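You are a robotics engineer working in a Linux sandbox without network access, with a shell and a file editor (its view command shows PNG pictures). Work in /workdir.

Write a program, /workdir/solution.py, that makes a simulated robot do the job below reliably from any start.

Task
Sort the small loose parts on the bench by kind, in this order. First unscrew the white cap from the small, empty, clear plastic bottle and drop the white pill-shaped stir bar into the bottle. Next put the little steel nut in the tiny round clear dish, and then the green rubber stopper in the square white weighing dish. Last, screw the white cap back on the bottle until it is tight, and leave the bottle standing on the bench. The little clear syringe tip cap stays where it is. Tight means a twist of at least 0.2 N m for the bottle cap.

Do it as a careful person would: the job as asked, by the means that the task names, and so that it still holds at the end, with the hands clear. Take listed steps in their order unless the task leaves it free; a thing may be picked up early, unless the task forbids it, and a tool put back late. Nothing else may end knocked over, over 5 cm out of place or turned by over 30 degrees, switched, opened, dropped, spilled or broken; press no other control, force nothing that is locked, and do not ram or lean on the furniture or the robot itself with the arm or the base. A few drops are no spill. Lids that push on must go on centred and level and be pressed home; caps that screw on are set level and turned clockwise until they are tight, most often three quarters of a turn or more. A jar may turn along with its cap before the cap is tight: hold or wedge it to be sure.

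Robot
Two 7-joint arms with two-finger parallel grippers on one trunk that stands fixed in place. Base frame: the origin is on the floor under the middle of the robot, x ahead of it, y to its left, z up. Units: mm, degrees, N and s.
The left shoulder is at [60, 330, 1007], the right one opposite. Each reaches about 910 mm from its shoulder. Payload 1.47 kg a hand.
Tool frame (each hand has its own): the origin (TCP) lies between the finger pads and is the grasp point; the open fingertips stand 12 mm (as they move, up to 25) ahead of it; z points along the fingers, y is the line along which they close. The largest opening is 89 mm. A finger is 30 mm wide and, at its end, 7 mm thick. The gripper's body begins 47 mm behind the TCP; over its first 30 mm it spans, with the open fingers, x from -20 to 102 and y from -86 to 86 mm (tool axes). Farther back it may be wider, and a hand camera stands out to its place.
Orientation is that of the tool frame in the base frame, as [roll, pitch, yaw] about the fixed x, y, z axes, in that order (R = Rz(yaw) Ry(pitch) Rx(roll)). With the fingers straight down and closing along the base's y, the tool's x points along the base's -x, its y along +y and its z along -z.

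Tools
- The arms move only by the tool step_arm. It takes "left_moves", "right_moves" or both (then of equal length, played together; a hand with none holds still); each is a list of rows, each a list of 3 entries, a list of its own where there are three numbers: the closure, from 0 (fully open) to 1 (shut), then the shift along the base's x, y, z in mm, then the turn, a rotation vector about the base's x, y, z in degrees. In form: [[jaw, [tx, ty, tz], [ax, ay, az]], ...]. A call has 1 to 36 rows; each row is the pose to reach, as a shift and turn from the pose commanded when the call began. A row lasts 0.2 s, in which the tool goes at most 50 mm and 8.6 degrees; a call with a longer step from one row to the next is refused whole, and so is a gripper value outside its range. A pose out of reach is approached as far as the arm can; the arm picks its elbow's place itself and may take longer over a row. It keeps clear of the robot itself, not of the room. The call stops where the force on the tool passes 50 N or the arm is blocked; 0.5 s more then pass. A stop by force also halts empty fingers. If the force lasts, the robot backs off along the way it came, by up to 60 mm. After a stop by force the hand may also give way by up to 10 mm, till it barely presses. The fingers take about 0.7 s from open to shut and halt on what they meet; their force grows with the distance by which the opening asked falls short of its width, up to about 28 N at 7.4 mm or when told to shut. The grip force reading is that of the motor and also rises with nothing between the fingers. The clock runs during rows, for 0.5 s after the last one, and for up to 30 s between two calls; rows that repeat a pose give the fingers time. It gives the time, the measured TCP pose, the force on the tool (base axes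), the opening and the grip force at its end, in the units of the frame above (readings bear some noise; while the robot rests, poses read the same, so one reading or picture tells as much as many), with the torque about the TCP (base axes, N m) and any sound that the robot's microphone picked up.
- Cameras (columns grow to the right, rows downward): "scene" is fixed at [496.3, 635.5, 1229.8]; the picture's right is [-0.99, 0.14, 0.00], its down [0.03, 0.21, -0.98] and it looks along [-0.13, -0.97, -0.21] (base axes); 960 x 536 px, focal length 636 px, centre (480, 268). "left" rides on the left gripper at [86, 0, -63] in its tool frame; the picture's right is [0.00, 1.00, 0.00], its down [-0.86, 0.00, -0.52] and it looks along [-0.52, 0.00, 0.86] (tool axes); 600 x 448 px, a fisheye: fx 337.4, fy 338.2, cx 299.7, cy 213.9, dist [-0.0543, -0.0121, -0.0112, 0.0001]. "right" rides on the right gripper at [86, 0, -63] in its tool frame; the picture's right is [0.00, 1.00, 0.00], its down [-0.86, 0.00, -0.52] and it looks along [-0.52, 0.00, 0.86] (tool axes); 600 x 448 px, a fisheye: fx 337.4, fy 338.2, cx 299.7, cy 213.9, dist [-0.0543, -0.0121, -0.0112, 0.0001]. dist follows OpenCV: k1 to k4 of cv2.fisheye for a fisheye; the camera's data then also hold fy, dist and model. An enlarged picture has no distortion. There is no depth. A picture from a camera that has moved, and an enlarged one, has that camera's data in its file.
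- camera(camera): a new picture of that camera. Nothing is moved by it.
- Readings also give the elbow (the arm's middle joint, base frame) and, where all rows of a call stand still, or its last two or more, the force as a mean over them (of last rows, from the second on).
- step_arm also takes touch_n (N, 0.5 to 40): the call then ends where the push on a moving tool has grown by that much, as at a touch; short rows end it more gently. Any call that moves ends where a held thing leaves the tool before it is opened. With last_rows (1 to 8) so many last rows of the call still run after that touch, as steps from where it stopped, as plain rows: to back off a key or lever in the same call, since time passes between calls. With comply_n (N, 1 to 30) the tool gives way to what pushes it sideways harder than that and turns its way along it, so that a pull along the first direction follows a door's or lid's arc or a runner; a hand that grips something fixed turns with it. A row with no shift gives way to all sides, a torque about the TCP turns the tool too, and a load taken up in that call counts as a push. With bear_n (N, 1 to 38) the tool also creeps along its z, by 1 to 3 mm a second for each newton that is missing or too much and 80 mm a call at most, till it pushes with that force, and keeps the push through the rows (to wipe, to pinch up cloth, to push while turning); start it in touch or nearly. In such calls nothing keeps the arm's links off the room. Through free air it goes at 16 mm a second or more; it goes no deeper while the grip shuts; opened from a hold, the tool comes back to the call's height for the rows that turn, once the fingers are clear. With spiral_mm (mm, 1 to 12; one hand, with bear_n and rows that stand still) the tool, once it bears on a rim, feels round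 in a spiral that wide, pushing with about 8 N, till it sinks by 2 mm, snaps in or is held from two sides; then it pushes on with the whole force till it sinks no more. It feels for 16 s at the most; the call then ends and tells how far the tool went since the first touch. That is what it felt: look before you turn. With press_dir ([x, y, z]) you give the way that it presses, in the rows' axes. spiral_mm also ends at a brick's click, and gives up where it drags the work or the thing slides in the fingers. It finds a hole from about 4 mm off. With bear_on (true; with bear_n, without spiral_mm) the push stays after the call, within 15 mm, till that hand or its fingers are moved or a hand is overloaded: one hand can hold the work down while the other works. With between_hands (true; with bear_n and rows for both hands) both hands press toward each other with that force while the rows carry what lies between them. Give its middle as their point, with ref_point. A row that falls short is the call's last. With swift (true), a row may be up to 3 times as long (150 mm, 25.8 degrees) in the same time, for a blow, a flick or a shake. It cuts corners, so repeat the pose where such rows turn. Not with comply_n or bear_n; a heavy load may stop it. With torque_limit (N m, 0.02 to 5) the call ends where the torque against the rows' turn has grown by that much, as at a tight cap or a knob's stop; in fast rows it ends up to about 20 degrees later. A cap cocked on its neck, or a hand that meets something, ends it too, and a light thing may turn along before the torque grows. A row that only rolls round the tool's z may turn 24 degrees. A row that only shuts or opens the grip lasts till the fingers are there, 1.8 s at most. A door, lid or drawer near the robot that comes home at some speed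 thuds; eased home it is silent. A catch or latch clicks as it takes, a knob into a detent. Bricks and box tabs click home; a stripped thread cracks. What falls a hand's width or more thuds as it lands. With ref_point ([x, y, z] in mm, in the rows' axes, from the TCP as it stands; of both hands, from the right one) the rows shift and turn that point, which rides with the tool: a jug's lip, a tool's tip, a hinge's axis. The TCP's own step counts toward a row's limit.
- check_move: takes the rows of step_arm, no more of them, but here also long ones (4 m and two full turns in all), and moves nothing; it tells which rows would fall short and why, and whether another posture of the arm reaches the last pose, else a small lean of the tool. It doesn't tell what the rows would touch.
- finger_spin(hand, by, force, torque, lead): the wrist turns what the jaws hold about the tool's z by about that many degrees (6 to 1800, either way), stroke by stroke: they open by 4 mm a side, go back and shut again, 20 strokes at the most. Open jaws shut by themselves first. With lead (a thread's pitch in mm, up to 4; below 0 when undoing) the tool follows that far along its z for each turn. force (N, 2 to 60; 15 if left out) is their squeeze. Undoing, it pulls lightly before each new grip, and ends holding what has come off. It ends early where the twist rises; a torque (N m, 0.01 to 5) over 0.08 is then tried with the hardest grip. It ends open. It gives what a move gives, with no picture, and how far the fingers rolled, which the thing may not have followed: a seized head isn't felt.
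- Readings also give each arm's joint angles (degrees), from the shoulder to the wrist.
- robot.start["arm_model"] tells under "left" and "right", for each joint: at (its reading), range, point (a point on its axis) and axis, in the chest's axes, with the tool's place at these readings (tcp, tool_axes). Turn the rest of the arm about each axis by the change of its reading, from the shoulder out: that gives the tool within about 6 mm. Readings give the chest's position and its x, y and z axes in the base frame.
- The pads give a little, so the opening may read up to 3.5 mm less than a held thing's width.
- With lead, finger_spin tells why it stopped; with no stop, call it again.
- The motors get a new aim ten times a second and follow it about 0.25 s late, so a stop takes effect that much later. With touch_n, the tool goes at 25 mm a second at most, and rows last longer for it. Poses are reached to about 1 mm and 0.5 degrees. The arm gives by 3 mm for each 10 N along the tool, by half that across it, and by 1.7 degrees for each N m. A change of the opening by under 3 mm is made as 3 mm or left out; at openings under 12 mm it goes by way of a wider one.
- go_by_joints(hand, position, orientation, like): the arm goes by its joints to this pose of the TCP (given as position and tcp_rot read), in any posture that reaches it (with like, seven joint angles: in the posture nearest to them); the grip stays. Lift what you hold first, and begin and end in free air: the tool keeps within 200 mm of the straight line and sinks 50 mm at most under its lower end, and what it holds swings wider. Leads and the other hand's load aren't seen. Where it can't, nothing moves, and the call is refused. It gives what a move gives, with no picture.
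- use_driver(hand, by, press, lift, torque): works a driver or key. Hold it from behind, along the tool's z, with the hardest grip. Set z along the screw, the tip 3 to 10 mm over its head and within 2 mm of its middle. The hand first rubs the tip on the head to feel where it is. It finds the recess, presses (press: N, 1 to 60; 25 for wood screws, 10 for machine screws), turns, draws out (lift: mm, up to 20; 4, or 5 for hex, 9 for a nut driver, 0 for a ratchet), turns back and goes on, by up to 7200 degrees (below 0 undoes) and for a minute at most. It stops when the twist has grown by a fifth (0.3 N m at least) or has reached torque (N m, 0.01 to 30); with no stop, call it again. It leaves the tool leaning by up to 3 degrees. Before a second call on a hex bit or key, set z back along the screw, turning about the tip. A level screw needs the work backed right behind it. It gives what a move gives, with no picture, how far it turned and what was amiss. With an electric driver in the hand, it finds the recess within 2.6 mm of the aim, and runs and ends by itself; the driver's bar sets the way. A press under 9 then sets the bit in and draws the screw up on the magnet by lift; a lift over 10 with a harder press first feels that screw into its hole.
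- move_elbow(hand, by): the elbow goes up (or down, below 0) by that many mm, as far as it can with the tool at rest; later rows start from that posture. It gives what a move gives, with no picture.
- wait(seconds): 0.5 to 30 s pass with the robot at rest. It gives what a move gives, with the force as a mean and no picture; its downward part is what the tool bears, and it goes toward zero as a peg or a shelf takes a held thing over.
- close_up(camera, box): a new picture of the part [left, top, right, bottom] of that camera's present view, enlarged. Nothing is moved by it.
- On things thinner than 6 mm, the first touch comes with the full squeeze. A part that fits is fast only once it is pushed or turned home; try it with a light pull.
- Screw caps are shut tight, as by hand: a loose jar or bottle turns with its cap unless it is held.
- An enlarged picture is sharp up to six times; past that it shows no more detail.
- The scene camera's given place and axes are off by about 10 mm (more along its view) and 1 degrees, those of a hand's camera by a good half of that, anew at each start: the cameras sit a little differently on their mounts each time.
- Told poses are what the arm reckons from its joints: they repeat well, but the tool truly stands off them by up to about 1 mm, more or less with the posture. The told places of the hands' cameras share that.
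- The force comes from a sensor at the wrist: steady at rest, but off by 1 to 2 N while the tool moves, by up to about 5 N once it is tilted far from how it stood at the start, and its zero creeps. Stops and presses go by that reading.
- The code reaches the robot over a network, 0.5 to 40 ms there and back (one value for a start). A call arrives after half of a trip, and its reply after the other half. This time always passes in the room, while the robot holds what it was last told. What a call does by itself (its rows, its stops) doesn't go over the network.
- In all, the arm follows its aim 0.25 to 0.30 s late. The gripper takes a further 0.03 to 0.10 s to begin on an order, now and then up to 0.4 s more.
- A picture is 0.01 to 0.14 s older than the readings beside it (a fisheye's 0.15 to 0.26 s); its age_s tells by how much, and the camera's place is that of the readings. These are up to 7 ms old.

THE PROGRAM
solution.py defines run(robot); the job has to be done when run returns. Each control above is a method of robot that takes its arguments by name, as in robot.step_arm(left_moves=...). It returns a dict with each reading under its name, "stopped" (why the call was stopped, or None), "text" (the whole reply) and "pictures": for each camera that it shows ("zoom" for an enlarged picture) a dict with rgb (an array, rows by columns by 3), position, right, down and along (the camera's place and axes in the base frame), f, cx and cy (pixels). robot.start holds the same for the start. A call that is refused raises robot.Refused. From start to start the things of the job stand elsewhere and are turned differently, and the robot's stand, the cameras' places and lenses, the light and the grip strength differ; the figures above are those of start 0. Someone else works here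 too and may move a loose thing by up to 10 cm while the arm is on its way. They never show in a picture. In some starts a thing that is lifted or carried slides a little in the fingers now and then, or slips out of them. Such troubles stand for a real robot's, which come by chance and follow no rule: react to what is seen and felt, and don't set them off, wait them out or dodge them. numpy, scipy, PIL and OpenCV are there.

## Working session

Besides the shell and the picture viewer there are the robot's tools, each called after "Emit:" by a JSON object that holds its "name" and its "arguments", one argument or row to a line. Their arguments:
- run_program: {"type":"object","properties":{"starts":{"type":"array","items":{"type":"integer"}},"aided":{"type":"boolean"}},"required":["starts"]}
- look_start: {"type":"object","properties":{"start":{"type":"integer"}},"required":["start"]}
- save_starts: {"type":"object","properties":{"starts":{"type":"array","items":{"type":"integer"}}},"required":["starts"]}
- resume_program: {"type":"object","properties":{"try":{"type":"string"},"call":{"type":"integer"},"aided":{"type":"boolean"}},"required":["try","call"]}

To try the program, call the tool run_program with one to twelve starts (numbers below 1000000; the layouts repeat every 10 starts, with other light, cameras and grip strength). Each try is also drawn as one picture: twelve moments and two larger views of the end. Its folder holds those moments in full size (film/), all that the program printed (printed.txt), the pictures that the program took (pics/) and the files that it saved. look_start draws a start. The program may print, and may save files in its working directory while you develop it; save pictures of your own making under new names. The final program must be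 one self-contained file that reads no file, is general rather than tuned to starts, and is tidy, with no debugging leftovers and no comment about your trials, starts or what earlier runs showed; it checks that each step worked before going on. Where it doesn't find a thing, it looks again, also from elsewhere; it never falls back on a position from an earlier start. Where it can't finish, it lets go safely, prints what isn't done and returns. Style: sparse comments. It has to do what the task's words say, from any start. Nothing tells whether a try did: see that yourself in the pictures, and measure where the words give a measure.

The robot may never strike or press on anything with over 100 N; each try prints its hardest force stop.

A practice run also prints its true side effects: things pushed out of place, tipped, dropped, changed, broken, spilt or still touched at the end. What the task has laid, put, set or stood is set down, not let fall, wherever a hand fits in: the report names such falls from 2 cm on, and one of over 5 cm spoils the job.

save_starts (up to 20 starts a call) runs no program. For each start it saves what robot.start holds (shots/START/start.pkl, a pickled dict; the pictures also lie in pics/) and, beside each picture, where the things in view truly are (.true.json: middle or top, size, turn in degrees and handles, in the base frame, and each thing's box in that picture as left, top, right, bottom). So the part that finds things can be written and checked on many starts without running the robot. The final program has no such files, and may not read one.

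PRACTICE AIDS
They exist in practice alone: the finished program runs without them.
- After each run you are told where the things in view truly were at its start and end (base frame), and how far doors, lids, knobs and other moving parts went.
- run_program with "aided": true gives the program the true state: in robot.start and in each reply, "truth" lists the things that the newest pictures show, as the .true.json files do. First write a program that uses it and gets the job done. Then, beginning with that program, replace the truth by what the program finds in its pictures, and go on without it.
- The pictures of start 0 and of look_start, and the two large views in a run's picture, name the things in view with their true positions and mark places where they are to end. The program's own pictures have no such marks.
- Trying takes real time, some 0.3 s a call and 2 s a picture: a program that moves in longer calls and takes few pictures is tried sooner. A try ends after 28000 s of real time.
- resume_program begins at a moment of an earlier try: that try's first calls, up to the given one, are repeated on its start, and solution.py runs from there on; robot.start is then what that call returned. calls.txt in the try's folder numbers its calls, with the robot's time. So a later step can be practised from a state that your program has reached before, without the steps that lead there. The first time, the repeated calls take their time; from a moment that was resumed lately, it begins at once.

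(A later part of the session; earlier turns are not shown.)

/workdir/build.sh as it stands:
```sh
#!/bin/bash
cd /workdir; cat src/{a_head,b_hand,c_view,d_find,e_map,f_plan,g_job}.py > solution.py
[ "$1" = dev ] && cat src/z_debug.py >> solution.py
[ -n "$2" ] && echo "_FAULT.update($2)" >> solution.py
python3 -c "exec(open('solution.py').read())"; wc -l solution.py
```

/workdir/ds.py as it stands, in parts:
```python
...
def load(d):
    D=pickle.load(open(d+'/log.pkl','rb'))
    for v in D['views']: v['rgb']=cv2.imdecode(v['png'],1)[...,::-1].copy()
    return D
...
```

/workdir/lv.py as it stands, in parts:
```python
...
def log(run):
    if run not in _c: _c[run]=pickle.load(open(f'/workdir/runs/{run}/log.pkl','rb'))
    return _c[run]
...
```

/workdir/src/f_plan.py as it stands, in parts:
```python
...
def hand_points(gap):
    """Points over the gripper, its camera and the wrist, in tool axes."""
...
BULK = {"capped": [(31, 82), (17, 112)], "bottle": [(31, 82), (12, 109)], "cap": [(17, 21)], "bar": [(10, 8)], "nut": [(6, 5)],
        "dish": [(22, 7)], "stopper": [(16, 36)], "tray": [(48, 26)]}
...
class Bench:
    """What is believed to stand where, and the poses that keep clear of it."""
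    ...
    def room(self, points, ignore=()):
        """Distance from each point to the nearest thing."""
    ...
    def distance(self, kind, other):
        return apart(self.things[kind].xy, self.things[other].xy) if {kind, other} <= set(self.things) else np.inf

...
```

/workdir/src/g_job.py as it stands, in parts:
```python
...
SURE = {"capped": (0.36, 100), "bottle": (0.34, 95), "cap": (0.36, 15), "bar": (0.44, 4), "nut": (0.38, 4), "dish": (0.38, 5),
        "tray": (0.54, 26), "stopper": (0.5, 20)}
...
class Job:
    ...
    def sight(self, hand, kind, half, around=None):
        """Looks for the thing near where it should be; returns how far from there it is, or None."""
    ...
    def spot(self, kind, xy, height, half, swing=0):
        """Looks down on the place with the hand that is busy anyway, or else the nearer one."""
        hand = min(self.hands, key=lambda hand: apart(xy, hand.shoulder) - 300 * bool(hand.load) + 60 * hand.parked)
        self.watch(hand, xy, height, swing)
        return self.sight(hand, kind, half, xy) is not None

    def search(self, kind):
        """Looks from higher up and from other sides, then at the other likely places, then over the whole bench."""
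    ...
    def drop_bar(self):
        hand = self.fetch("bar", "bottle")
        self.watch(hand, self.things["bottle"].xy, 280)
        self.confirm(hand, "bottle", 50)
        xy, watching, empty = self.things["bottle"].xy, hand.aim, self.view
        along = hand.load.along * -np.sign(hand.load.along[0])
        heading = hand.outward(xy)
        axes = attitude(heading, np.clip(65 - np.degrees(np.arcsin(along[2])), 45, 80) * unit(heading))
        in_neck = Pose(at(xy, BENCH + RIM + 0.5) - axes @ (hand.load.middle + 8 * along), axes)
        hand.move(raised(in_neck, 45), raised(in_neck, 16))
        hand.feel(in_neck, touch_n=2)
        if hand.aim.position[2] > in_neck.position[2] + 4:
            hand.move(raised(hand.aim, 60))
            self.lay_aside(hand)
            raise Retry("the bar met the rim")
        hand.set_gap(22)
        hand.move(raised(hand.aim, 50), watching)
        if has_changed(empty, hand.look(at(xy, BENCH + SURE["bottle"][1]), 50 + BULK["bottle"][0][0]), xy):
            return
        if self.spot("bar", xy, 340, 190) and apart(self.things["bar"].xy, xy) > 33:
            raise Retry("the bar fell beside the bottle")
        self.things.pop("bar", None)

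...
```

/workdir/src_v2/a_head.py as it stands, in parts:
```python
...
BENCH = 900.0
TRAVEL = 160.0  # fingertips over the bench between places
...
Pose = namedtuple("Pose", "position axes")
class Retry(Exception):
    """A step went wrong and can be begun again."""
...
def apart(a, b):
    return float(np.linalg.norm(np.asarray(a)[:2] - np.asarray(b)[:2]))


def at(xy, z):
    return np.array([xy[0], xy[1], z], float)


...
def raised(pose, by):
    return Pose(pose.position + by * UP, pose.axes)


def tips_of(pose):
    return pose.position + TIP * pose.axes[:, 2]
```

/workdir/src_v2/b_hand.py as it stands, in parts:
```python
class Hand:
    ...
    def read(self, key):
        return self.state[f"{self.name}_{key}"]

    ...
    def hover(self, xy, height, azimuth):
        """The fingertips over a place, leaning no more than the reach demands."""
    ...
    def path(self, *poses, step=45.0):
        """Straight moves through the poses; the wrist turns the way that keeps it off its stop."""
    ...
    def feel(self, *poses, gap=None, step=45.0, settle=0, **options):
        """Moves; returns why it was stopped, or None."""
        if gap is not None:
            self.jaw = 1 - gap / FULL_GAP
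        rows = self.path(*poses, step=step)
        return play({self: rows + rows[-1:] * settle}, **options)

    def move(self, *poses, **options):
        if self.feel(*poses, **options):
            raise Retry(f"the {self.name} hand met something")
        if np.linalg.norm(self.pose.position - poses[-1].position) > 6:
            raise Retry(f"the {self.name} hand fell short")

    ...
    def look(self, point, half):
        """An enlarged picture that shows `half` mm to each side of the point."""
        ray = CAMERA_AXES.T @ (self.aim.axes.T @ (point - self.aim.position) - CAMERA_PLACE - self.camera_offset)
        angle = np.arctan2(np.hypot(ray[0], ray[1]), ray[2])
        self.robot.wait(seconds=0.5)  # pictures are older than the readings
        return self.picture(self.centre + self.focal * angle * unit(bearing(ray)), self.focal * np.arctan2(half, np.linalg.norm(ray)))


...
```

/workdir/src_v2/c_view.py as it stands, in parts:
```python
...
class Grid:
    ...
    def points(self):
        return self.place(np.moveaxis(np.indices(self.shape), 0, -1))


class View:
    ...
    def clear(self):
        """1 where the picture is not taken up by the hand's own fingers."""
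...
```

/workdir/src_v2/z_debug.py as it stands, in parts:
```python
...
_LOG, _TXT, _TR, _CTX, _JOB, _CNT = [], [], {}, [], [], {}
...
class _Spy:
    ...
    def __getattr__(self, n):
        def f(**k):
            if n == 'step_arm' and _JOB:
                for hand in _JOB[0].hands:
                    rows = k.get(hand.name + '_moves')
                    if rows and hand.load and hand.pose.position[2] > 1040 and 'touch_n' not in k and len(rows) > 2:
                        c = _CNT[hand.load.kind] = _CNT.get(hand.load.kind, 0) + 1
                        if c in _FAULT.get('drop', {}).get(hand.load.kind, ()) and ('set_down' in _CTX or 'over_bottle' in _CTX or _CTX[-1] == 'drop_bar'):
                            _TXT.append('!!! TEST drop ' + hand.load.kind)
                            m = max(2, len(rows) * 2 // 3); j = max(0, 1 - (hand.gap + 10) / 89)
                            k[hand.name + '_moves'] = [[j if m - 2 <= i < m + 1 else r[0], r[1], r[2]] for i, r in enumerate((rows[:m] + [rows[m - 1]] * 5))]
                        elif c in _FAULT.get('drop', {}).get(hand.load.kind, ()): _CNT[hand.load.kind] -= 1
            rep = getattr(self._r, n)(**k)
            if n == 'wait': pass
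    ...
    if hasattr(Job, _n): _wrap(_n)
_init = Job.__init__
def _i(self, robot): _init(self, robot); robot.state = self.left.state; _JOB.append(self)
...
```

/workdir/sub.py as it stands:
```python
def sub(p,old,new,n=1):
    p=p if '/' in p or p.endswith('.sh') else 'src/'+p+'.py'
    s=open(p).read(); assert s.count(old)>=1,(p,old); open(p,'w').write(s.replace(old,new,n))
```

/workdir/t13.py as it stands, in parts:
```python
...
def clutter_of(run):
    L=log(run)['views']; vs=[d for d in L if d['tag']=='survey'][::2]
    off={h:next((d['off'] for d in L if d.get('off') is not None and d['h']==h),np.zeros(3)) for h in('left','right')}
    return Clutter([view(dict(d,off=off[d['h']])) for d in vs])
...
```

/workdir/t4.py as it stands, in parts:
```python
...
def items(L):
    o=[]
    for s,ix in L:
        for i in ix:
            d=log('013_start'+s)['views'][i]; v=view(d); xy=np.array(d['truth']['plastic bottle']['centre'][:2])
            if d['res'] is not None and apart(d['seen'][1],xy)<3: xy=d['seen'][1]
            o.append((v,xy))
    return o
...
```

```bash
cd /workdir && python3 - <<'E'
from sub import sub
sub('g_job','''        right.move(raised(seated, 28), step=20)
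        right.feel(raised(seated, -3), touch_n=3)
        if right.aim.position[2] > seated.position[2] + 9:
            right.feel(right.aim, settle=2, bear_n=6, spiral_mm=5)
        if right.aim.position[2] > seated.position[2] + 9:
            raise Retry("the cap does not sit on the neck")
''','''
        def on_rim():
            return right.aim.position[2] > seated.position[2] + 9

        right.move(raised(seated, 28), step=20)
        right.feel(raised(seated, -3), touch_n=3)
        if on_rim():
            right.feel(right.aim, settle=9, bear_n=8)
        if on_rim() and not right.feel(right.aim, settle=2, bear_n=6, spiral_mm=5):
            right.move(Pose(at(xy, right.aim.position[2]), axes))
        if on_rim():
            raise Retry("the cap does not sit on the neck")
''')
E
cat > t14.py <<'E'
# scores by kind/context
import sys,glob,pickle,numpy as np,collections
N={'capped':'bottle cap','bottle':'plastic bottle','cap':'bottle cap','bar':'magnetic stir bar','nut':'steel nut','dish':'small clear dish','stopper':'rubber stopper','tray':'weighing dish'}
T=collections.defaultdict(list)
for r in sorted(sum([glob.glob(f'runs/{a}*') for a in sys.argv[1:]],[])):
    for i,d in enumerate(pickle.load(open(r+'/log.pkl','rb'))['views']):
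        if 'name' in d:
            c=d['ctx'].split('/'); t=d['truth'].get(N[d['name']]); ok=d['res'] is not None
            T[d['name'],c[-2],d['half']].append((d['seen'][0] if ok else 0,np.linalg.norm(d['seen'][1]-t['centre'][:2]) if ok and t else 0,f'{r[5:8]}_{r[14:]}:{i}'))
for k,v in sorted(T.items()):
    v.sort(); print(k,len(v),f'min {v[0][0]:.2f} {v[0][2]} 2nd {v[min(1,len(v)-1)][0]:.2f} med {v[len(v)//2][0]:.2f} maxerr {max(x[1] for x in v):.1f}')
E
python3 t14.py 020; grep -h -A1 '^set_down(.,\(dish\|tray\)' runs/020*/trace.txt | grep ' st ' | awk '{print $7}' | tr '\n' ' '
```

```text
('bar', 'approach', 110) 8 min 0.55 020_110:14 2nd 0.56 med 0.61 maxerr 2.9
('bar', 'pick', 30) 8 min 0.48 020_110:15 2nd 0.48 med 0.60 maxerr 2.3
('bottle', 'drop_bar', 50) 8 min 0.51 020_121:16 2nd 0.54 med 0.57 maxerr 2.7
('bottle', 'hold_bottle', 40) 8 min 0.36 020_123:29 2nd 0.36 med 0.48 maxerr 2.4
('bottle', 'over_bottle', 12) 9 min 0.31 020_109:31 2nd 0.32 med 0.34 maxerr 2.4
('cap', 'approach', 110) 8 min 0.56 020_121:29 2nd 0.61 med 0.68 maxerr 3.4
('cap', 'pick', 30) 8 min 0.46 020_122:31 2nd 0.49 med 0.51 maxerr 3.2
('capped', 'hold_bottle', 40) 8 min 0.40 020_122:12 2nd 0.42 med 0.52 maxerr 2.5
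('capped', 'over_bottle', 12) 9 min 0.47 020_126:13 2nd 0.47 med 0.48 maxerr 2.9
('capped', 'screw_on', 40) 8 min 0.45 020_123:33 2nd 0.50 med 0.58 maxerr 3.9
('dish', 'approach', 110) 8 min 0.50 020_110:20 2nd 0.54 med 0.63 maxerr 2.9
('dish', 'put', 45) 8 min 0.70 020_122:21 2nd 0.71 med 0.80 maxerr 3.4
('nut', 'approach', 110) 8 min 0.58 020_126:18 2nd 0.61 med 0.63 maxerr 3.0
('nut', 'pick', 30) 8 min 0.51 020_123:19 2nd 0.52 med 0.59 maxerr 2.6
('nut', 'put', 45) 8 min 0.41 020_109:22 2nd 0.48 med 0.55 maxerr 3.3
('stopper', 'approach', 110) 12 min 0.65 020_123:24 2nd 0.65 med 0.68 maxerr 3.2
('stopper', 'pick', 30) 8 min 0.69 020_126:25 2nd 0.71 med 0.71 maxerr 3.5
('stopper', 'put', 45) 8 min 0.74 020_121:27 2nd 0.74 med 0.74 maxerr 3.2
('tray', 'approach', 110) 8 min 0.58 020_121:25 2nd 0.62 med 0.76 maxerr 3.0
('tray', 'put', 45) 8 min 0.76 020_122:27 2nd 0.79 med 0.81 maxerr 4.2
1084.9] 992.0] 1010.7] 992.1] 1084.7] 992.7] 1084.9] 1085.1] 1084.3] 1029.9] 973.5] 992.4] 972.5] 992.7] 973.9] 1084.4] 
```

```bash
cd /workdir && python3 - <<'E'
from sub import sub
sub('g_job','''        if has_changed(empty, hand.look(at(xy, BENCH + SURE["bottle"][1]), 50 + BULK["bottle"][0][0]), xy):
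            return
        if self.spot("bar", xy, 340, 190) and apart(self.things["bar"].xy, xy) > 33:
            raise Retry("the bar fell beside the bottle")
''','''        moved = self.sight(hand, "bottle", 50)
        if moved is not None and moved < 5 and has_changed(empty, self.view, xy):
            return
        if moved is None:
            self.search("bottle")
        if self.spot("bar", xy, 340, 190) and self.bench.distance("bar", "bottle") > 33:
            raise Retry("the bar fell beside the bottle")
''')
s=open('src/z_debug.py').read()
s=s.replace("_init = Job.__init__","""_ch = Bench.carry_height
def _c(self, hand, xy, az):
    h = _ch(self, hand, xy, az)
    if h > 80 + 20 * (hand.load.kind == 'stopper'):
        H = 85 if h == TRAVEL else 48; P = np.concatenate([p + hand_points(hand.gap) @ r.T for p, r in hand.path(hand.hover(tips_of(hand.aim), H, hand.azimuth), hand.hover(xy, H, az), step=12)[2:]]); r = self.room(P)
        _TXT.append(f'  carry {h:.0f} blocked at {P[r.argmin()].round()} room {r.min():.0f}')
    return h
Bench.carry_height = _c
_hc = has_changed
def has_changed(*a):
    r = _hc(*a); _TXT.append(f'  has_changed {r}' if r else '!!! unchanged'); return r
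_init = Job.__init__""")
open('src/z_debug.py','w').write(s)
E
cat > t15.py <<'E'
from t13 import *
import glob
for r in sorted(sum([glob.glob(f'runs/{a}*') for a in sys.argv[1:]],[])):
    r=r[5:]; c=clutter_of(r); t=log(r)['truth'].get('syringe tip cap')
    if t:
        near=np.linalg.norm(c.grid.points()-t['centre'][:2],axis=2)<12
        print(r[4:],int(c.height[near].max()),int((c.height[near]>0).sum()),end=' | '); _c.clear() if 0 else 0
    import lv; lv._c.clear()
E
python3 t15.py 015 016 020
```

```text
start106 32 7 | start108 32 6 | start109 24 9 | start110 32 11 | start111 32 8 | start112 24 9 | start113 24 9 | start114 24 10 | start115 24 7 | start116 24 10 | start117 24 5 | start118 24 9 | start109 24 10 | start110 32 11 | start121 32 7 | start122 24 8 | start123 24 7 | start124 24 8 | start125 24 10 | start126 24 4 | 
```

```bash
cd /workdir && sed -i "s/hand.pose.position\[2\] > 1040 and 'touch_n' not in k and len(rows) > 2/hand.pose.position[2] + max(r[1][2] for r in rows) > 965 and 'touch_n' not in k and len(rows) > 3 and rows[-1][1][2] > -20/" src/z_debug.py && ./build.sh dev "{'drop':{'cap':(1,),'nut':(1,),'stopper':(1,)},'shift':('capped','bar','nut','dish','stopper','tray','cap','bottle')}"
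```

```text
1345 solution.py
```

Emit:
{"name": "run_program", "arguments": {
  "starts": [131,132,133,135,137,138],
  "aided": true
}}

```text
start 131: the program ran to its end; ended at 572 s after 322 calls; force stops 0; side effects: clear bottle/cap tipped; hex nut was dropped, not set down; clear bottle/cap was dropped, not set down; picture: runs/021_start131/film.png
truly, at the start (base frame, mm): plastic bottle middle [591.0, -176.0, 954.0], turned -67.0 degrees; magnetic stir bar middle [492.0, 177.0, 904.0], turned -110.0 degrees; steel nut middle [476.0, 334.0, 902.0], turned -66.0 degrees; small clear dish middle [489.0, -194.0, 903.0], turned 52.0 degrees; rubber stopper middle [477.0, -118.0, 918.0], turned 153.0 degrees; weighing dish middle [514.0, -293.0, 913.0], turned 99.0 degrees; tube cap middle [491.0, 260.0, 993.0], turned -110.0 degrees; bottle cap middle [591.0, -176.0, 1002.0], turned -67.0 degrees; sample tube middle [491.0, 260.0, 948.0], turned -110.0 degrees; syringe tip cap middle [540.0, 78.0, 908.0], turned -90.0 degrees; glass beaker middle [558.0, 313.0, 945.0], turned -115.0 degrees; run key middle [664.0, 171.0, 945.0], slid to -0.0 (shut 0.0, open 2.0); microtube lid middle [712.0, -248.0, 1009.0], turned to -0.0 degrees (shut 0.0, open 130.0); stop key middle [664.0, 195.0, 945.0], slid to -0.0 (shut 0.0, open 2.0); microtube lid middle [713.0, -268.0, 1009.0], turned to -0.0 degrees (shut 0.0, open 130.0); volume key middle [664.0, 219.0, 945.0], slid to -0.0 (shut 0.0, open 2.0)
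truly, at the end (base frame, mm): plastic bottle middle [592.0, -177.0, 954.0], turned -67.0 degrees; magnetic stir bar middle [585.0, -163.0, 908.0], turned 98.0 degrees; steel nut middle [489.0, -194.0, 906.0], turned -98.0 degrees; small clear dish middle [492.0, -192.0, 903.0], turned 55.0 degrees; rubber stopper middle [508.0, -293.0, 916.0], turned 124.0 degrees; weighing dish middle [505.0, -294.0, 913.0], turned 105.0 degrees; tube cap middle [491.0, 260.0, 993.0], turned -110.0 degrees; sample tube middle [491.0, 260.0, 948.0], turned -110.0 degrees; glass beaker middle [558.0, 313.0, 945.0], turned -115.0 degrees; tweezers arm middle [465.0, -630.0, 905.0], turned to -0.0 degrees (shut 0.0, open 3.0); tweezers middle [465.0, -638.0, 901.0], turned -93.0 degrees; rate key middle [664.0, 243.0, 945.0], slid to -0.0 (shut 0.0, open 2.0); measuring cup middle [692.0, 455.0, 919.0], turned -90.0 degrees; volume key middle [664.0, 219.0, 945.0], slid to -0.0 (shut 0.0, open 2.0); stop key middle [664.0, 195.0, 945.0], slid to -0.0 (shut 0.0, open 2.0); z key middle [648.0, -535.0, 918.0], slid to -0.0 (shut 0.0, open 1.0)
truly, parts that move: run key slides from 0 (shut) to 2 (open) mm: -0 at the start, -0 to -0 on the way, -0 at the end; microtube lid turns from 0 (shut) to 130 (open) degrees: -0 at the start, -0 to -0 on the way, -0 at the end; stop key slides from 0 (shut) to 2 (open) mm: -0 at the start, -0 to -0 on the way, -0 at the end; microtube lid turns from 0 (shut) to 130 (open) degrees: -0 at the start, -0 to -0 on the way, -0 at the end; volume key slides from 0 (shut) to 2 (open) mm: -0 at the start, -0 to -0 on the way, -0 at the end; tweezers arm turns from 0 (shut) to 3 (open) degrees: -0 at the start, -0 to -0 on the way, -0 at the end; rate key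 slides from 0 (shut) to 2 (open) mm: -0 at the start, -0 to -0 on the way, -0 at the end; z key slides from 0 (shut) to 1 (open) mm: -0 at the start, -0 to -0 on the way, -0 at the end
the capped was not seen in its place; trying again
the bar has moved; trying again
the nut has moved; trying again
the nut slipped out; trying again
the dish has moved; trying again
the stopper has moved; trying again
the stopper slipped out; trying again
the tray has moved; trying again
the bottle was not seen in its place; trying again
the cap has moved; trying again
the cap slipped out; trying again
Could not screw the cap back on: the cap cannot be brought to the bottle.
Not done: screw the cap back on.

start 132: the program ran to its end; ended at 677 s after 344 calls; force stops 0; side effects: small dish tipped; clear bottle/cap tipped; small dish was pushed out of place; hex nut was dropped, not set down; small dish was dropped, not set down; picture: runs/021_start132/film.png
truly, at the start (base frame, mm): plastic bottle middle [604.0, -112.0, 954.0], turned -5.0 degrees; magnetic stir bar middle [439.0, 166.0, 904.0], turned 100.0 degrees; steel nut middle [418.0, 68.0, 902.0], turned -178.0 degrees; small clear dish middle [575.0, 42.0, 903.0], turned 86.0 degrees; rubber stopper middle [574.0, -21.0, 918.0], turned 108.0 degrees; weighing dish middle [581.0, -223.0, 913.0], turned 13.0 degrees; tube cap middle [491.0, 310.0, 993.0], turned -110.0 degrees; syringe tip cap middle [540.0, 128.0, 908.0], turned -90.0 degrees; sample tube middle [491.0, 310.0, 948.0], turned -110.0 degrees; bottle cap middle [604.0, -112.0, 1002.0], turned -5.0 degrees; run key middle [664.0, 221.0, 945.0], slid to -0.0 (shut 0.0, open 2.0); stop key middle [664.0, 245.0, 945.0], slid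 to -0.0 (shut 0.0, open 2.0); glass beaker middle [558.0, 363.0, 945.0], turned -115.0 degrees; volume key middle [664.0, 269.0, 945.0], slid to -0.0 (shut 0.0, open 2.0); pump power switch middle [700.0, 108.0, 932.0], turned to 12.0 degrees (shut -12.0, open 12.0); rate key middle [664.0, 293.0, 945.0], slid to -0.0 (shut 0.0, open 2.0)
truly, at the end (base frame, mm): plastic bottle middle [606.0, -110.0, 954.0], turned -3.0 degrees; magnetic stir bar middle [601.0, -114.0, 913.0], turned -166.0 degrees; steel nut middle [527.0, 61.0, 905.0], turned 141.0 degrees; small clear dish middle [589.0, 21.0, 903.0], turned 96.0 degrees; rubber stopper middle [586.0, -227.0, 916.0], turned -133.0 degrees; weighing dish middle [587.0, -221.0, 913.0], turned 11.0 degrees; tube cap middle [491.0, 310.0, 993.0], turned -110.0 degrees; sample tube middle [491.0, 310.0, 948.0], turned -110.0 degrees; glass beaker middle [558.0, 363.0, 945.0], turned -115.0 degrees; tweezers arm middle [465.0, -580.0, 905.0], turned to -0.0 degrees (shut 0.0, open 3.0); tweezers middle [465.0, -588.0, 901.0], turned -93.0 degrees; rate key middle [664.0, 293.0, 945.0], slid to -0.0 (shut 0.0, open 2.0); volume key middle [664.0, 269.0, 945.0], slid to -0.0 (shut 0.0, open 2.0); stop key middle [664.0, 245.0, 945.0], slid to -0.0 (shut 0.0, open 2.0); run key middle [664.0, 221.0, 945.0], slid to -0.0 (shut 0.0, open 2.0); bottle cap middle [457.0, -242.0, 910.0], turned -85.0 degrees
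truly, parts that move: run key slides from 0 (shut) to 2 (open) mm: -0 at the start, -0 to -0 on the way, -0 at the end; stop key slides from 0 (shut) to 2 (open) mm: -0 at the start, -0 to -0 on the way, -0 at the end; volume key slides from 0 (shut) to 2 (open) mm: -0 at the start, -0 to -0 on the way, -0 at the end; pump power switch turns from -12 (shut) to 12 (open) degrees: 12 at the start, 12 to 12 on the way, 12 at the end; rate key slides from 0 (shut) to 2 (open) mm: -0 at the start, -0 to -0 on the way, -0 at the end; tweezers arm turns from 0 (shut) to 3 (open) degrees: -0 at the start, -0 to -0 on the way, -0 at the end; microtube lid turns from 0 (shut) to 130 (open) degrees: -0 at the start, -0 to -0 on the way, -0 at the end; microtube lid turns from 0 (shut) to 130 (open) degrees: -0 at the start, -0 to -0 on the way, -0 at the end
the capped was not seen in its place; trying again
the bar has moved; trying again
the nut has moved; trying again
the nut slipped out; trying again
the fingers landed on something beside the nut; trying again
the fingers landed on something beside the nut; trying again
the fingers landed on something beside the nut; trying again
the fingers landed on something beside the nut; trying again
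the fingers landed on something beside the nut; trying again
the fingers landed on something beside the nut; trying again
Could not put the nut in the clear dish: too many tries.
the stopper has moved; trying again
the stopper slipped out; trying again
the tray has moved; trying again
the bottle was not seen in its place; trying again
the cap has moved; trying again
the cap slipped out; trying again
the cap does not sit on the neck; trying again
the cap does not sit on the neck; trying again
the cap does not sit on the neck; trying again
the cap does not sit on the neck; trying again
the cap does not sit on the neck; trying again
Could not screw the cap back on: too many tries.
Not done: put the nut in the clear dish; screw the cap back on.

start 133: the program ran to its end; ended at 606 s after 354 calls; force stops 0; side effects: hex nut on the floor; clear bottle/cap was dropped, not set down; hex nut was dropped, not set down; picture: runs/021_start133/film.png
truly, at the start (base frame, mm): plastic bottle middle [480.0, -59.0, 954.0], turned 93.0 degrees; magnetic stir bar middle [534.0, 220.0, 904.0], turned 160.0 degrees; steel nut middle [536.0, 408.0, 902.0], turned 62.0 degrees; small clear dish middle [656.0, -34.0, 903.0], turned -123.0 degrees; rubber stopper middle [542.0, 12.0, 918.0], turned -29.0 degrees; weighing dish middle [568.0, -172.0, 913.0], turned 92.0 degrees; bottle cap middle [480.0, -59.0, 1002.0], turned 93.0 degrees; tube cap middle [541.0, 310.0, 993.0], turned -110.0 degrees
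truly, at the end (base frame, mm): plastic bottle middle [471.0, -68.0, 954.0], turned 91.0 degrees; small clear dish middle [656.0, -34.0, 903.0], turned -123.0 degrees; rubber stopper middle [567.0, -173.0, 916.0], turned 0.0 degrees; weighing dish middle [568.0, -172.0, 913.0], turned 92.0 degrees; tube cap middle [541.0, 310.0, 993.0], turned -110.0 degrees; sample tube middle [541.0, 310.0, 948.0], turned -110.0 degrees; glass beaker middle [608.0, 363.0, 945.0], turned -115.0 degrees; tweezers arm middle [515.0, -580.0, 905.0], turned to -0.0 degrees (shut 0.0, open 3.0); tweezers middle [515.0, -588.0, 901.0], turned -92.0 degrees; rate key middle [714.0, 293.0, 945.0], slid to -0.0 (shut 0.0, open 2.0); volume key middle [714.0, 269.0, 945.0], slid to -0.0 (shut 0.0, open 2.0); syringe tip cap middle [590.0, 128.0, 908.0], turned -90.0 degrees; stop key middle [714.0, 245.0, 945.0], slid to -0.0 (shut 0.0, open 2.0); run key middle [714.0, 221.0, 945.0], slid to -0.0 (shut 0.0, open 2.0); measuring cup middle [742.0, 505.0, 919.0], turned -90.0 degrees; space key middle [681.0, -570.0, 918.0], slid to -0.0 (shut 0.0, open 1.0)
truly, parts that move: tweezers arm turns from 0 (shut) to 3 (open) degrees: -0 at the start, -0 to -0 on the way, -0 at the end; rate key slides from 0 (shut) to 2 (open) mm: -0 at the start, -0 to -0 on the way, -0 at the end; volume key slides from 0 (shut) to 2 (open) mm: -0 at the start, -0 to -0 on the way, -0 at the end; stop key slides from 0 (shut) to 2 (open) mm: -0 at the start, -0 to -0 on the way, -0 at the end; run key slides from 0 (shut) to 2 (open) mm: -0 at the start, -0 to -0 on the way, -0 at the end; microtube lid turns from 0 (shut) to 130 (open) degrees: -0 at the start, -0 to -0 on the way, -0 at the end; microtube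 lid turns from 0 (shut) to 130 (open) degrees: -0 at the start, -0 to -0 on the way, -0 at the end; microtube lid turns from 0 (shut) to 130 (open) degrees: -0 at the start, -0 to -0 on the way, -0 at the end
the capped was not seen in its place; trying again
the bar has moved; trying again
the nut has moved; trying again
the nut slipped out; trying again
Could not put the nut in the clear dish: the nut is nowhere to be seen.
the stopper has moved; trying again
the stopper slipped out; trying again
the bottle was not seen in its place; trying again
the cap has moved; trying again
the cap slipped out; trying again
Not done: put the nut in the clear dish.

start 135: the program ran to its end; ended at 548 s after 326 calls; force stops 0; side effects: green stopper on the floor; green stopper was dropped, not set down; clear bottle/cap was dropped, not set down; hex nut was dropped, not set down; picture: runs/021_start135/film.png
truly, at the start (base frame, mm): plastic bottle middle [635.0, -88.0, 954.0], turned 116.0 degrees; magnetic stir bar middle [527.0, 165.0, 904.0], turned 48.0 degrees; steel nut middle [482.0, 245.0, 902.0], turned 57.0 degrees; small clear dish middle [506.0, -11.0, 903.0], turned -82.0 degrees; rubber stopper middle [497.0, -193.0, 918.0], turned 61.0 degrees; weighing dish middle [493.0, -360.0, 913.0], turned -104.0 degrees; bottle cap middle [635.0, -88.0, 1002.0], turned 116.0 degrees; tube cap middle [541.0, 310.0, 993.0], turned -110.0 degrees; sample tube middle [541.0, 310.0, 948.0], turned -110.0 degrees
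truly, at the end (base frame, mm): plastic bottle middle [635.0, -88.0, 954.0], turned 116.0 degrees; steel nut middle [506.0, -11.0, 906.0], turned 81.0 degrees; small clear dish middle [506.0, -11.0, 903.0], turned -82.0 degrees; rubber stopper middle [358.0, -223.0, 12.0], turned 99.0 degrees; weighing dish middle [493.0, -360.0, 913.0], turned -104.0 degrees; tube cap middle [541.0, 310.0, 993.0], turned -110.0 degrees; sample tube middle [541.0, 310.0, 948.0], turned -110.0 degrees; glass beaker middle [608.0, 363.0, 945.0], turned -115.0 degrees; tweezers arm middle [515.0, -580.0, 905.0], turned to -0.0 degrees (shut 0.0, open 3.0); tweezers middle [515.0, -588.0, 901.0], turned -93.0 degrees; rate key middle [714.0, 293.0, 945.0], slid to -0.0 (shut 0.0, open 2.0); volume key middle [714.0, 269.0, 945.0], slid to -0.0 (shut 0.0, open 2.0); stop key middle [714.0, 245.0, 945.0], slid to -0.0 (shut 0.0, open 2.0); run key middle [714.0, 221.0, 945.0], slid to -0.0 (shut 0.0, open 2.0); space key middle [681.0, -570.0, 918.0], slid to -0.0 (shut 0.0, open 1.0); measuring cup middle [742.0, 505.0, 919.0], turned -90.0 degrees
truly, parts that move: tweezers arm turns from 0 (shut) to 3 (open) degrees: -0 at the start, -0 to -0 on the way, -0 at the end; rate key slides from 0 (shut) to 2 (open) mm: -0 at the start, -0 to -0 on the way, -0 at the end; volume key slides from 0 (shut) to 2 (open) mm: -0 at the start, -0 to -0 on the way, -0 at the end; stop key slides from 0 (shut) to 2 (open) mm: -0 at the start, -0 to -0 on the way, -0 at the end; run key slides from 0 (shut) to 2 (open) mm: -0 at the start, -0 to -0 on the way, -0 at the end; microtube lid turns from 0 (shut) to 130 (open) degrees: -0 at the start, -0 to -0 on the way, -0 at the end; microtube lid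 turns from 0 (shut) to 130 (open) degrees: -0 at the start, -0 to -0 on the way, -0 at the end; microtube lid turns from 0 (shut) to 130 (open) degrees: -0 at the start, -0 to -0 on the way, -0 at the end
the capped has moved; trying again
the bar has moved; trying again
the nut has moved; trying again
the nut slipped out; trying again
the dish has moved; trying again
the stopper has moved; trying again
the stopper slipped out; trying again
Could not put the stopper in the weighing dish: the stopper is nowhere to be seen.
the bottle was not seen in its place; trying again
the cap has moved; trying again
the cap slipped out; trying again
Not done: put the stopper in the weighing dish.

start 137: the program ran to its end; ended at 493 s after 298 calls; force stops 0; side effects: none; picture: runs/021_start137/film.png
truly, at the start (base frame, mm): plastic bottle middle [479.0, -129.0, 954.0], turned -168.0 degrees; magnetic stir bar middle [561.0, 181.0, 904.0], turned -129.0 degrees; steel nut middle [494.0, 98.0, 902.0], turned 111.0 degrees; small clear dish middle [523.0, -32.0, 903.0], turned -56.0 degrees; rubber stopper middle [536.0, 42.0, 918.0], turned 129.0 degrees; weighing dish middle [675.0, -142.0, 913.0], turned 106.0 degrees; bottle cap middle [479.0, -129.0, 1002.0], turned -168.0 degrees; tube cap middle [541.0, 310.0, 993.0], turned -110.0 degrees; sample tube middle [541.0, 310.0, 948.0], turned -110.0 degrees
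truly, at the end (base frame, mm): plastic bottle middle [480.0, -130.0, 954.0], turned -170.0 degrees; magnetic stir bar middle [475.0, -128.0, 913.0], turned -31.0 degrees; steel nut middle [523.0, -33.0, 906.0], turned 154.0 degrees; small clear dish middle [523.0, -32.0, 903.0], turned -56.0 degrees; rubber stopper middle [676.0, -140.0, 922.0], turned 98.0 degrees; weighing dish middle [675.0, -142.0, 913.0], turned 106.0 degrees; tube cap middle [541.0, 310.0, 993.0], turned -110.0 degrees; sample tube middle [541.0, 310.0, 948.0], turned -110.0 degrees; glass beaker middle [608.0, 363.0, 945.0], turned -115.0 degrees; tweezers arm middle [515.0, -580.0, 905.0], turned to -0.0 degrees (shut 0.0, open 3.0); tweezers middle [515.0, -588.0, 901.0], turned -93.0 degrees; rate key middle [714.0, 293.0, 945.0], slid to -0.0 (shut 0.0, open 2.0); volume key middle [714.0, 269.0, 945.0], slid to -0.0 (shut 0.0, open 2.0); syringe tip cap middle [590.0, 128.0, 908.0], turned -90.0 degrees; stop key middle [714.0, 245.0, 945.0], slid to -0.0 (shut 0.0, open 2.0); run key middle [714.0, 221.0, 945.0], slid to -0.0 (shut 0.0, open 2.0)
truly, parts that move: tweezers arm turns from 0 (shut) to 3 (open) degrees: -0 at the start, -0 to -0 on the way, -0 at the end; rate key slides from 0 (shut) to 2 (open) mm: -0 at the start, -0 to -0 on the way, -0 at the end; volume key slides from 0 (shut) to 2 (open) mm: -0 at the start, -0 to -0 on the way, -0 at the end; stop key slides from 0 (shut) to 2 (open) mm: -0 at the start, -0 to -0 on the way, -0 at the end; run key slides from 0 (shut) to 2 (open) mm: -0 at the start, -0 to -0 on the way, -0 at the end; microtube lid turns from 0 (shut) to 130 (open) degrees: -0 at the start, -0 to -0 on the way, -0 at the end; microtube lid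 turns from 0 (shut) to 130 (open) degrees: -0 at the start, -0 to -0 on the way, -0 at the end; microtube lid turns from 0 (shut) to 130 (open) degrees: -0 at the start, -0 to -0 on the way, -0 at the end
the capped has moved; trying again
the bar has moved; trying again
the nut has moved; trying again
the nut slipped out; trying again
the dish has moved; trying again
the stopper has moved; trying again
the stopper slipped out; trying again
the tray has moved; trying again
the bottle was not seen in its place; trying again
the cap has moved; trying again
the cap slipped out; trying again
All done.

start 138: the program ran to its end; ended at 596 s after 330 calls; force stops 0; side effects: clear bottle/cap was dropped, not set down; hex nut was dropped, not set down; picture: runs/021_start138/film.png
truly, at the start (base frame, mm): plastic bottle middle [494.0, -125.0, 954.0], turned -171.0 degrees; magnetic stir bar middle [489.0, 150.0, 904.0], turned -12.0 degrees; steel nut middle [615.0, 392.0, 902.0], turned -58.0 degrees; small clear dish middle [612.0, 7.0, 903.0], turned -160.0 degrees; rubber stopper middle [646.0, -52.0, 918.0], turned 114.0 degrees; weighing dish middle [510.0, -271.0, 913.0], turned 60.0 degrees; bottle cap middle [494.0, -125.0, 1002.0], turned -171.0 degrees; tube cap middle [541.0, 260.0, 993.0], turned -110.0 degrees; sample tube middle [541.0, 260.0, 948.0], turned -110.0 degrees
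truly, at the end (base frame, mm): plastic bottle middle [495.0, -129.0, 954.0], turned -173.0 degrees; small clear dish middle [612.0, 7.0, 903.0], turned -160.0 degrees; rubber stopper middle [511.0, -270.0, 916.0], turned -175.0 degrees; weighing dish middle [510.0, -271.0, 913.0], turned 60.0 degrees; tube cap middle [541.0, 260.0, 993.0], turned -110.0 degrees; sample tube middle [541.0, 260.0, 948.0], turned -110.0 degrees; glass beaker middle [608.0, 313.0, 945.0], turned -115.0 degrees; tweezers arm middle [515.0, -630.0, 905.0], turned to -0.0 degrees (shut 0.0, open 3.0); tweezers middle [515.0, -638.0, 901.0], turned -93.0 degrees; rate key middle [714.0, 243.0, 945.0], slid to -0.0 (shut 0.0, open 2.0); volume key middle [714.0, 219.0, 945.0], slid to -0.0 (shut 0.0, open 2.0); measuring cup middle [742.0, 455.0, 919.0], turned -90.0 degrees; stop key middle [714.0, 195.0, 945.0], slid to -0.0 (shut 0.0, open 2.0); bottle cap middle [495.0, -129.0, 1002.0], turned -85.0 degrees
truly, parts that move: tweezers arm turns from 0 (shut) to 3 (open) degrees: -0 at the start, -0 to -0 on the way, -0 at the end; rate key slides from 0 (shut) to 2 (open) mm: -0 at the start, -0 to -0 on the way, -0 at the end; volume key slides from 0 (shut) to 2 (open) mm: -0 at the start, -0 to -0 on the way, -0 at the end; stop key slides from 0 (shut) to 2 (open) mm: -0 at the start, -0 to -0 on the way, -0 at the end; run key slides from 0 (shut) to 2 (open) mm: -0 at the start, -0 to -0 on the way, -0 at the end; microtube lid turns from 0 (shut) to 130 (open) degrees: -0 at the start, -0 to -0 on the way, -0 at the end; microtube lid turns from 0 (shut) to 130 (open) degrees: -0 at the start, -0 to -0 on the way, -0 at the end; microtube lid turns from 0 (shut) to 130 (open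) degrees: -0 at the start, -0 to -0 on the way, -0 at the end
the capped was not seen in its place; trying again
the bar has moved; trying again
the nut has moved; trying again
the nut slipped out; trying again
the dish has moved; trying again
the stopper has moved; trying again
the stopper slipped out; trying again
the tray has moved; trying again
the bottle was not seen in its place; trying again
the cap has moved; trying again
the cap slipped out; trying again
All done.
```

```bash
cd /workdir; cat > dr.py <<'E'
# dr.py run from_regex n : compact trace
import sys,re
L=open(f"runs/{sys.argv[1].replace('_','_start')}/trace.txt").read().split('\n'); i=next(k for k,l in enumerate(L) if re.search(sys.argv[2],l)); n=int(sys.argv[3]); allm=len(sys.argv)>4; out=[]
for l in L[i:]:
    if l.startswith('    ') and not l.startswith('        ~'):
        if not allm and 'stopped' not in l and 'heard' not in l: continue
        l=re.sub(r' t[\d.]+ \w\w| Tz\S+|\{.*?\}','',l); l=re.sub(r'stopped in.*?(\[|$)',r'STOP \1',l)
    if re.match(r'(recover|pick|set_down|put|hold_b|over_b|seat_c|screw_on|unscrew)',l) and not allm: continue
    out.append(re.sub(r'\s+',' ',l.replace('sight','').replace('upright','up').replace('score ','').replace('.0,',',').replace('.0]',']'))[:110])
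print('\n'.join(out[:n]))
E
for r in 131 132 133 135 137 138; do echo "== $r"; grep -h 'carry\|unchanged' runs/021_start$r/trace.txt | sort -u | head -4;  for k in nut stopper cap; do python3 dr.py 021_$r "TEST drop $k" 9 | grep -v 'SLID\|slipped\|search\|TEST\|stir' | head -4; done; done
```

```text
== 131
  carry 160 blocked at [ 413.  395. 1031.] room 0
  carry 160 blocked at [ 415.  284. 1032.] room 0
  carry 85 blocked at [ 550. -158.  981.] room 14
 114 l [483.7, 199.9, 1084.9] az45 ln3 g0.0 F[-0.6, 0.1, -0.1] ['heard: thud']
 ~ steel nut [403, 210, 902] yaw -170.0 tilt 0
 #24 (l,nut) half 60 -> NONE
 #25 (l,nut) half 190 -> moved 82.0 0.59 [403. 206.6] up turn 0 err [ 0. -3.4]
 ~ small clear dish [492, -192, 903] yaw 55.0 tilt 0
 ~ rubber stopper [459, -216, 912] yaw 132.0 tilt 81
 #35 (r,stopper) half 60 -> moved 60.8 0.62 [ 456.2 -215. ] lying turn 45 err [-2.8 1. ]
 #36 (r,stopper) half 110 -> moved 1.3 0.61 [ 456. -216.3] lying turn 45 err [-3. -0.3]
 230 r [602.2, -226.1, 1130] az-30 ln0 g0.0 F[0.4, 0, -0.3] ['heard: thud']
 ~ rubber stopper [508, -293, 916] yaw 124.0 tilt 81
 ~ weighing dish [505, -294, 913] yaw 105.0 tilt 0
 ~ bottle cap [576, -288, 917] yaw 78.0 tilt 90
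== 132
  carry 160 blocked at [ 421.   49. 1025.] room 0
  carry 160 blocked at [ 568. -114.  985.] room 7
  carry 160 blocked at [585. -90. 985.] room 3
 ~ steel nut [543, 57, 905] yaw 164.0 tilt 90
 #24 (l,nut) half 60 -> moved 17.8 0.46 [546.9 56.2] up turn 0 err [ 3.9 -0.8]
 #25 (l,nut) half 110 -> moved 1.1 0.47 [546.4 55.2] up turn 0 err [ 3.4 -1.8]
 #26 (l,nut) half 30 -> moved 2.3 0.47 [548. 53.6] up turn 0 err [ 5. -3.4]
 186 r [558.5, -104.2, 1084.8] az95 ln0 g0.0 F[0.1, 0.3, -0.4] ['heard: thud']
 ~ steel nut [529, 63, 905] yaw 148.0 tilt 90
 ~ small clear dish [581, 46, 904] yaw 81.0 tilt 0
 ~ rubber stopper [552, 46, 916] yaw -43.0 tilt 67
 256 r [557, -174.4, 1130.4] az25 ln0 g0.0 F[0.1, 0.2, -0.6] ['heard: thud']
 ~ rubber stopper [586, -227, 916] yaw -133.0 tilt 81
 ~ weighing dish [587, -221, 913] yaw 11.0 tilt 0
 ~ bottle cap [491, -251, 910] yaw -67.0 tilt 180
== 133
  carry 160 blocked at [ 494.  -55. 1002.] room 0
  carry 160 blocked at [ 577.  372. 1005.] room 0
  carry 160 blocked at [510. -50. 985.] room 3
 113 l [566.8, 308.9, 1084.5] az79 ln1 g0.0 F[-0.2, -0.4, 0.1] ['heard: thud, thud']
 ~ steel nut [-685, 1242, 5] yaw 15.0 tilt 90
 #24 (l,nut) half 60 -> NONE
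 #25 (l,nut) half 190 -> NONE
 205 r [538, -34, 1085.1] az0 ln0 g0.0 F[-0.5, -0.2, 0.1] ['heard: thud']
 ~ rubber stopper [539, -48, 912] yaw 1.0 tilt 81
 #61 (r,stopper) half 60 -> moved 12.6 0.63 [539.7 -46.4] lying turn -90 err [0.7 1.6]
 #62 (r,tray) half 45 -> NONE
 281 r [513.8, -156.9, 1129.1] az45 ln0 g0.0 F[-0.3, -0.3, 0.2] ['heard: thud']
 ~ bottle cap [510, -96, 910] yaw -93.0 tilt 0
 #78 (r,cap) half 60 -> moved 61.6 0.57 [509.2 -95.6] up turn 0 err [-0.8 0.4]
 #79 (r,cap) half 110 -> moved 1.6 0.69 [510. -94.2] up turn 0 err [0. 1.8]
== 135
  carry 160 blocked at [ 481.   45. 1025.] room 5
  carry 86 blocked at [ 474.   40. 1026.] room 4
  carry 86 blocked at [ 476.   41. 1026.] room 3
 109 l [496.1, 84.4, 1085.5] az-90 ln0 g0.0 F[0, -0.4, -0.1] ['heard: thud']
 ~ steel nut [548, 154, 902] yaw 134.0 tilt 180
 #23 (l,nut) half 60 -> NONE
 #24 (l,nut) half 190 -> moved 86.8 0.72 [547.1 154.6] up turn 0 err [-0.9 0.6]
 157 r [427.8, -338, 992.3] az60 ln1 g0.0 F[0, -0.5, 0.6] ['heard: thud, thud, thud, thud']
 ~ rubber stopper [358, -223, 12] yaw 99.0 tilt 81
 #34 (r,stopper) half 60 -> NONE
 #35 (r,stopper) half 190 -> NONE
 250 r [603.3, -168.8, 1130.5] az32 ln2 g0.0 F[0.1, -0.4, 1.1] ['heard: thud']
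 ~ bottle cap [564, -243, 910] yaw 123.0 tilt 0
 #68 (r,cap) half 60 -> NONE
 #69 (r,cap) half 190 -> moved 80.0 0.76 [ 566.2 -238.9] up turn 0 err [2.2 4.1]
== 137
  carry 160 blocked at [453. -98. 985.] room 11
 ~ steel nut [465, 90, 902] yaw 156.0 tilt 0
 #23 (l,nut) half 60 -> moved 61.6 0.48 [464.4 87.8] up turn 0 err [-0.6 -2.2]
 #24 (r,nut) half 110 -> moved 2.7 0.55 [465. 90.5] up turn 0 err [0. 0.5]
 #25 (r,nut) half 30 -> moved 0.9 0.54 [465.4 91.3] up turn 0 err [0.4 1.3]
 ~ rubber stopper [560, -42, 918] yaw 128.0 tilt 0
 #33 (r,stopper) half 60 -> NONE
 #34 (r,stopper) half 190 -> moved 86.3 0.69 [558.6 -38.1] inverted turn 0 err [-1.4 3.9]
 #35 (r,stopper) half 110 -> moved 4.9 0.66 [560.4 -42.6] up turn 0 err [ 0.4 -0.6]
 226 r [491.5, -182.6, 1129.5] az34 ln0 g0.0 F[-0.3, 0, 0.1] ['heard: thud']
 ~ bottle cap [497, -207, 910] yaw 141.0 tilt 0
 #48 (r,cap) half 60 -> moved 24.5 0.67 [ 497.3 -206.4] up turn 0 err [0.3 0.6]
 #49 (r,cap) half 110 -> moved 1.0 0.57 [ 497. -207.4] up turn 0 err [-0. -0.4]
== 138
  carry 160 blocked at [ 664.  157. 1015.] room 0
  carry 160 blocked at [ 766.  -98. 1040.] room 10
  carry 160 blocked at [617. 344. 985.] room 0
 112 l [580.2, 119.6, 1084.8] az66 ln0 g0.0 F[0.2, -0.1, -0.2] ['heard: thud']
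 ~ steel nut [622, 193, 905] yaw -14.0 tilt 90
 #24 (l,nut) half 60 -> NONE
 #25 (l,nut) half 190 -> moved 83.9 0.53 [622.2 192.3] up turn 0 err [ 0.2 -0.7]
 ~ rubber stopper [662, -111, 912] yaw 95.0 tilt 81
 #35 (r,stopper) half 60 -> moved 80.0 0.66 [ 662.9 -109.2] lying turn 0 err [0.9 1.8]
 #36 (r,stopper) half 110 -> moved 1.2 0.66 [ 662.1 -110.2] lying turn 0 err [0.1 0.8]
 #37 (r,stopper) half 30 -> moved 0.8 0.67 [ 661.7 -110.8] lying turn 0 err [-0.3 0.2]
 243 r [534.1, -150.7, 1129.8] az45 ln0 g0.0 F[0.3, 0.4, -0.3] ['heard: thud']
 ~ bottle cap [545, -153, 910] yaw 141.0 tilt 0
 #51 (r,cap) half 60 -> moved 13.1 0.76 [ 547.1 -152.1] up turn 0 err [2.1 0.9]
 #52 (r,cap) half 110 -> moved 1.0 0.71 [ 547.3 -153.1] up turn 0 err [ 2.3 -0.1]
```

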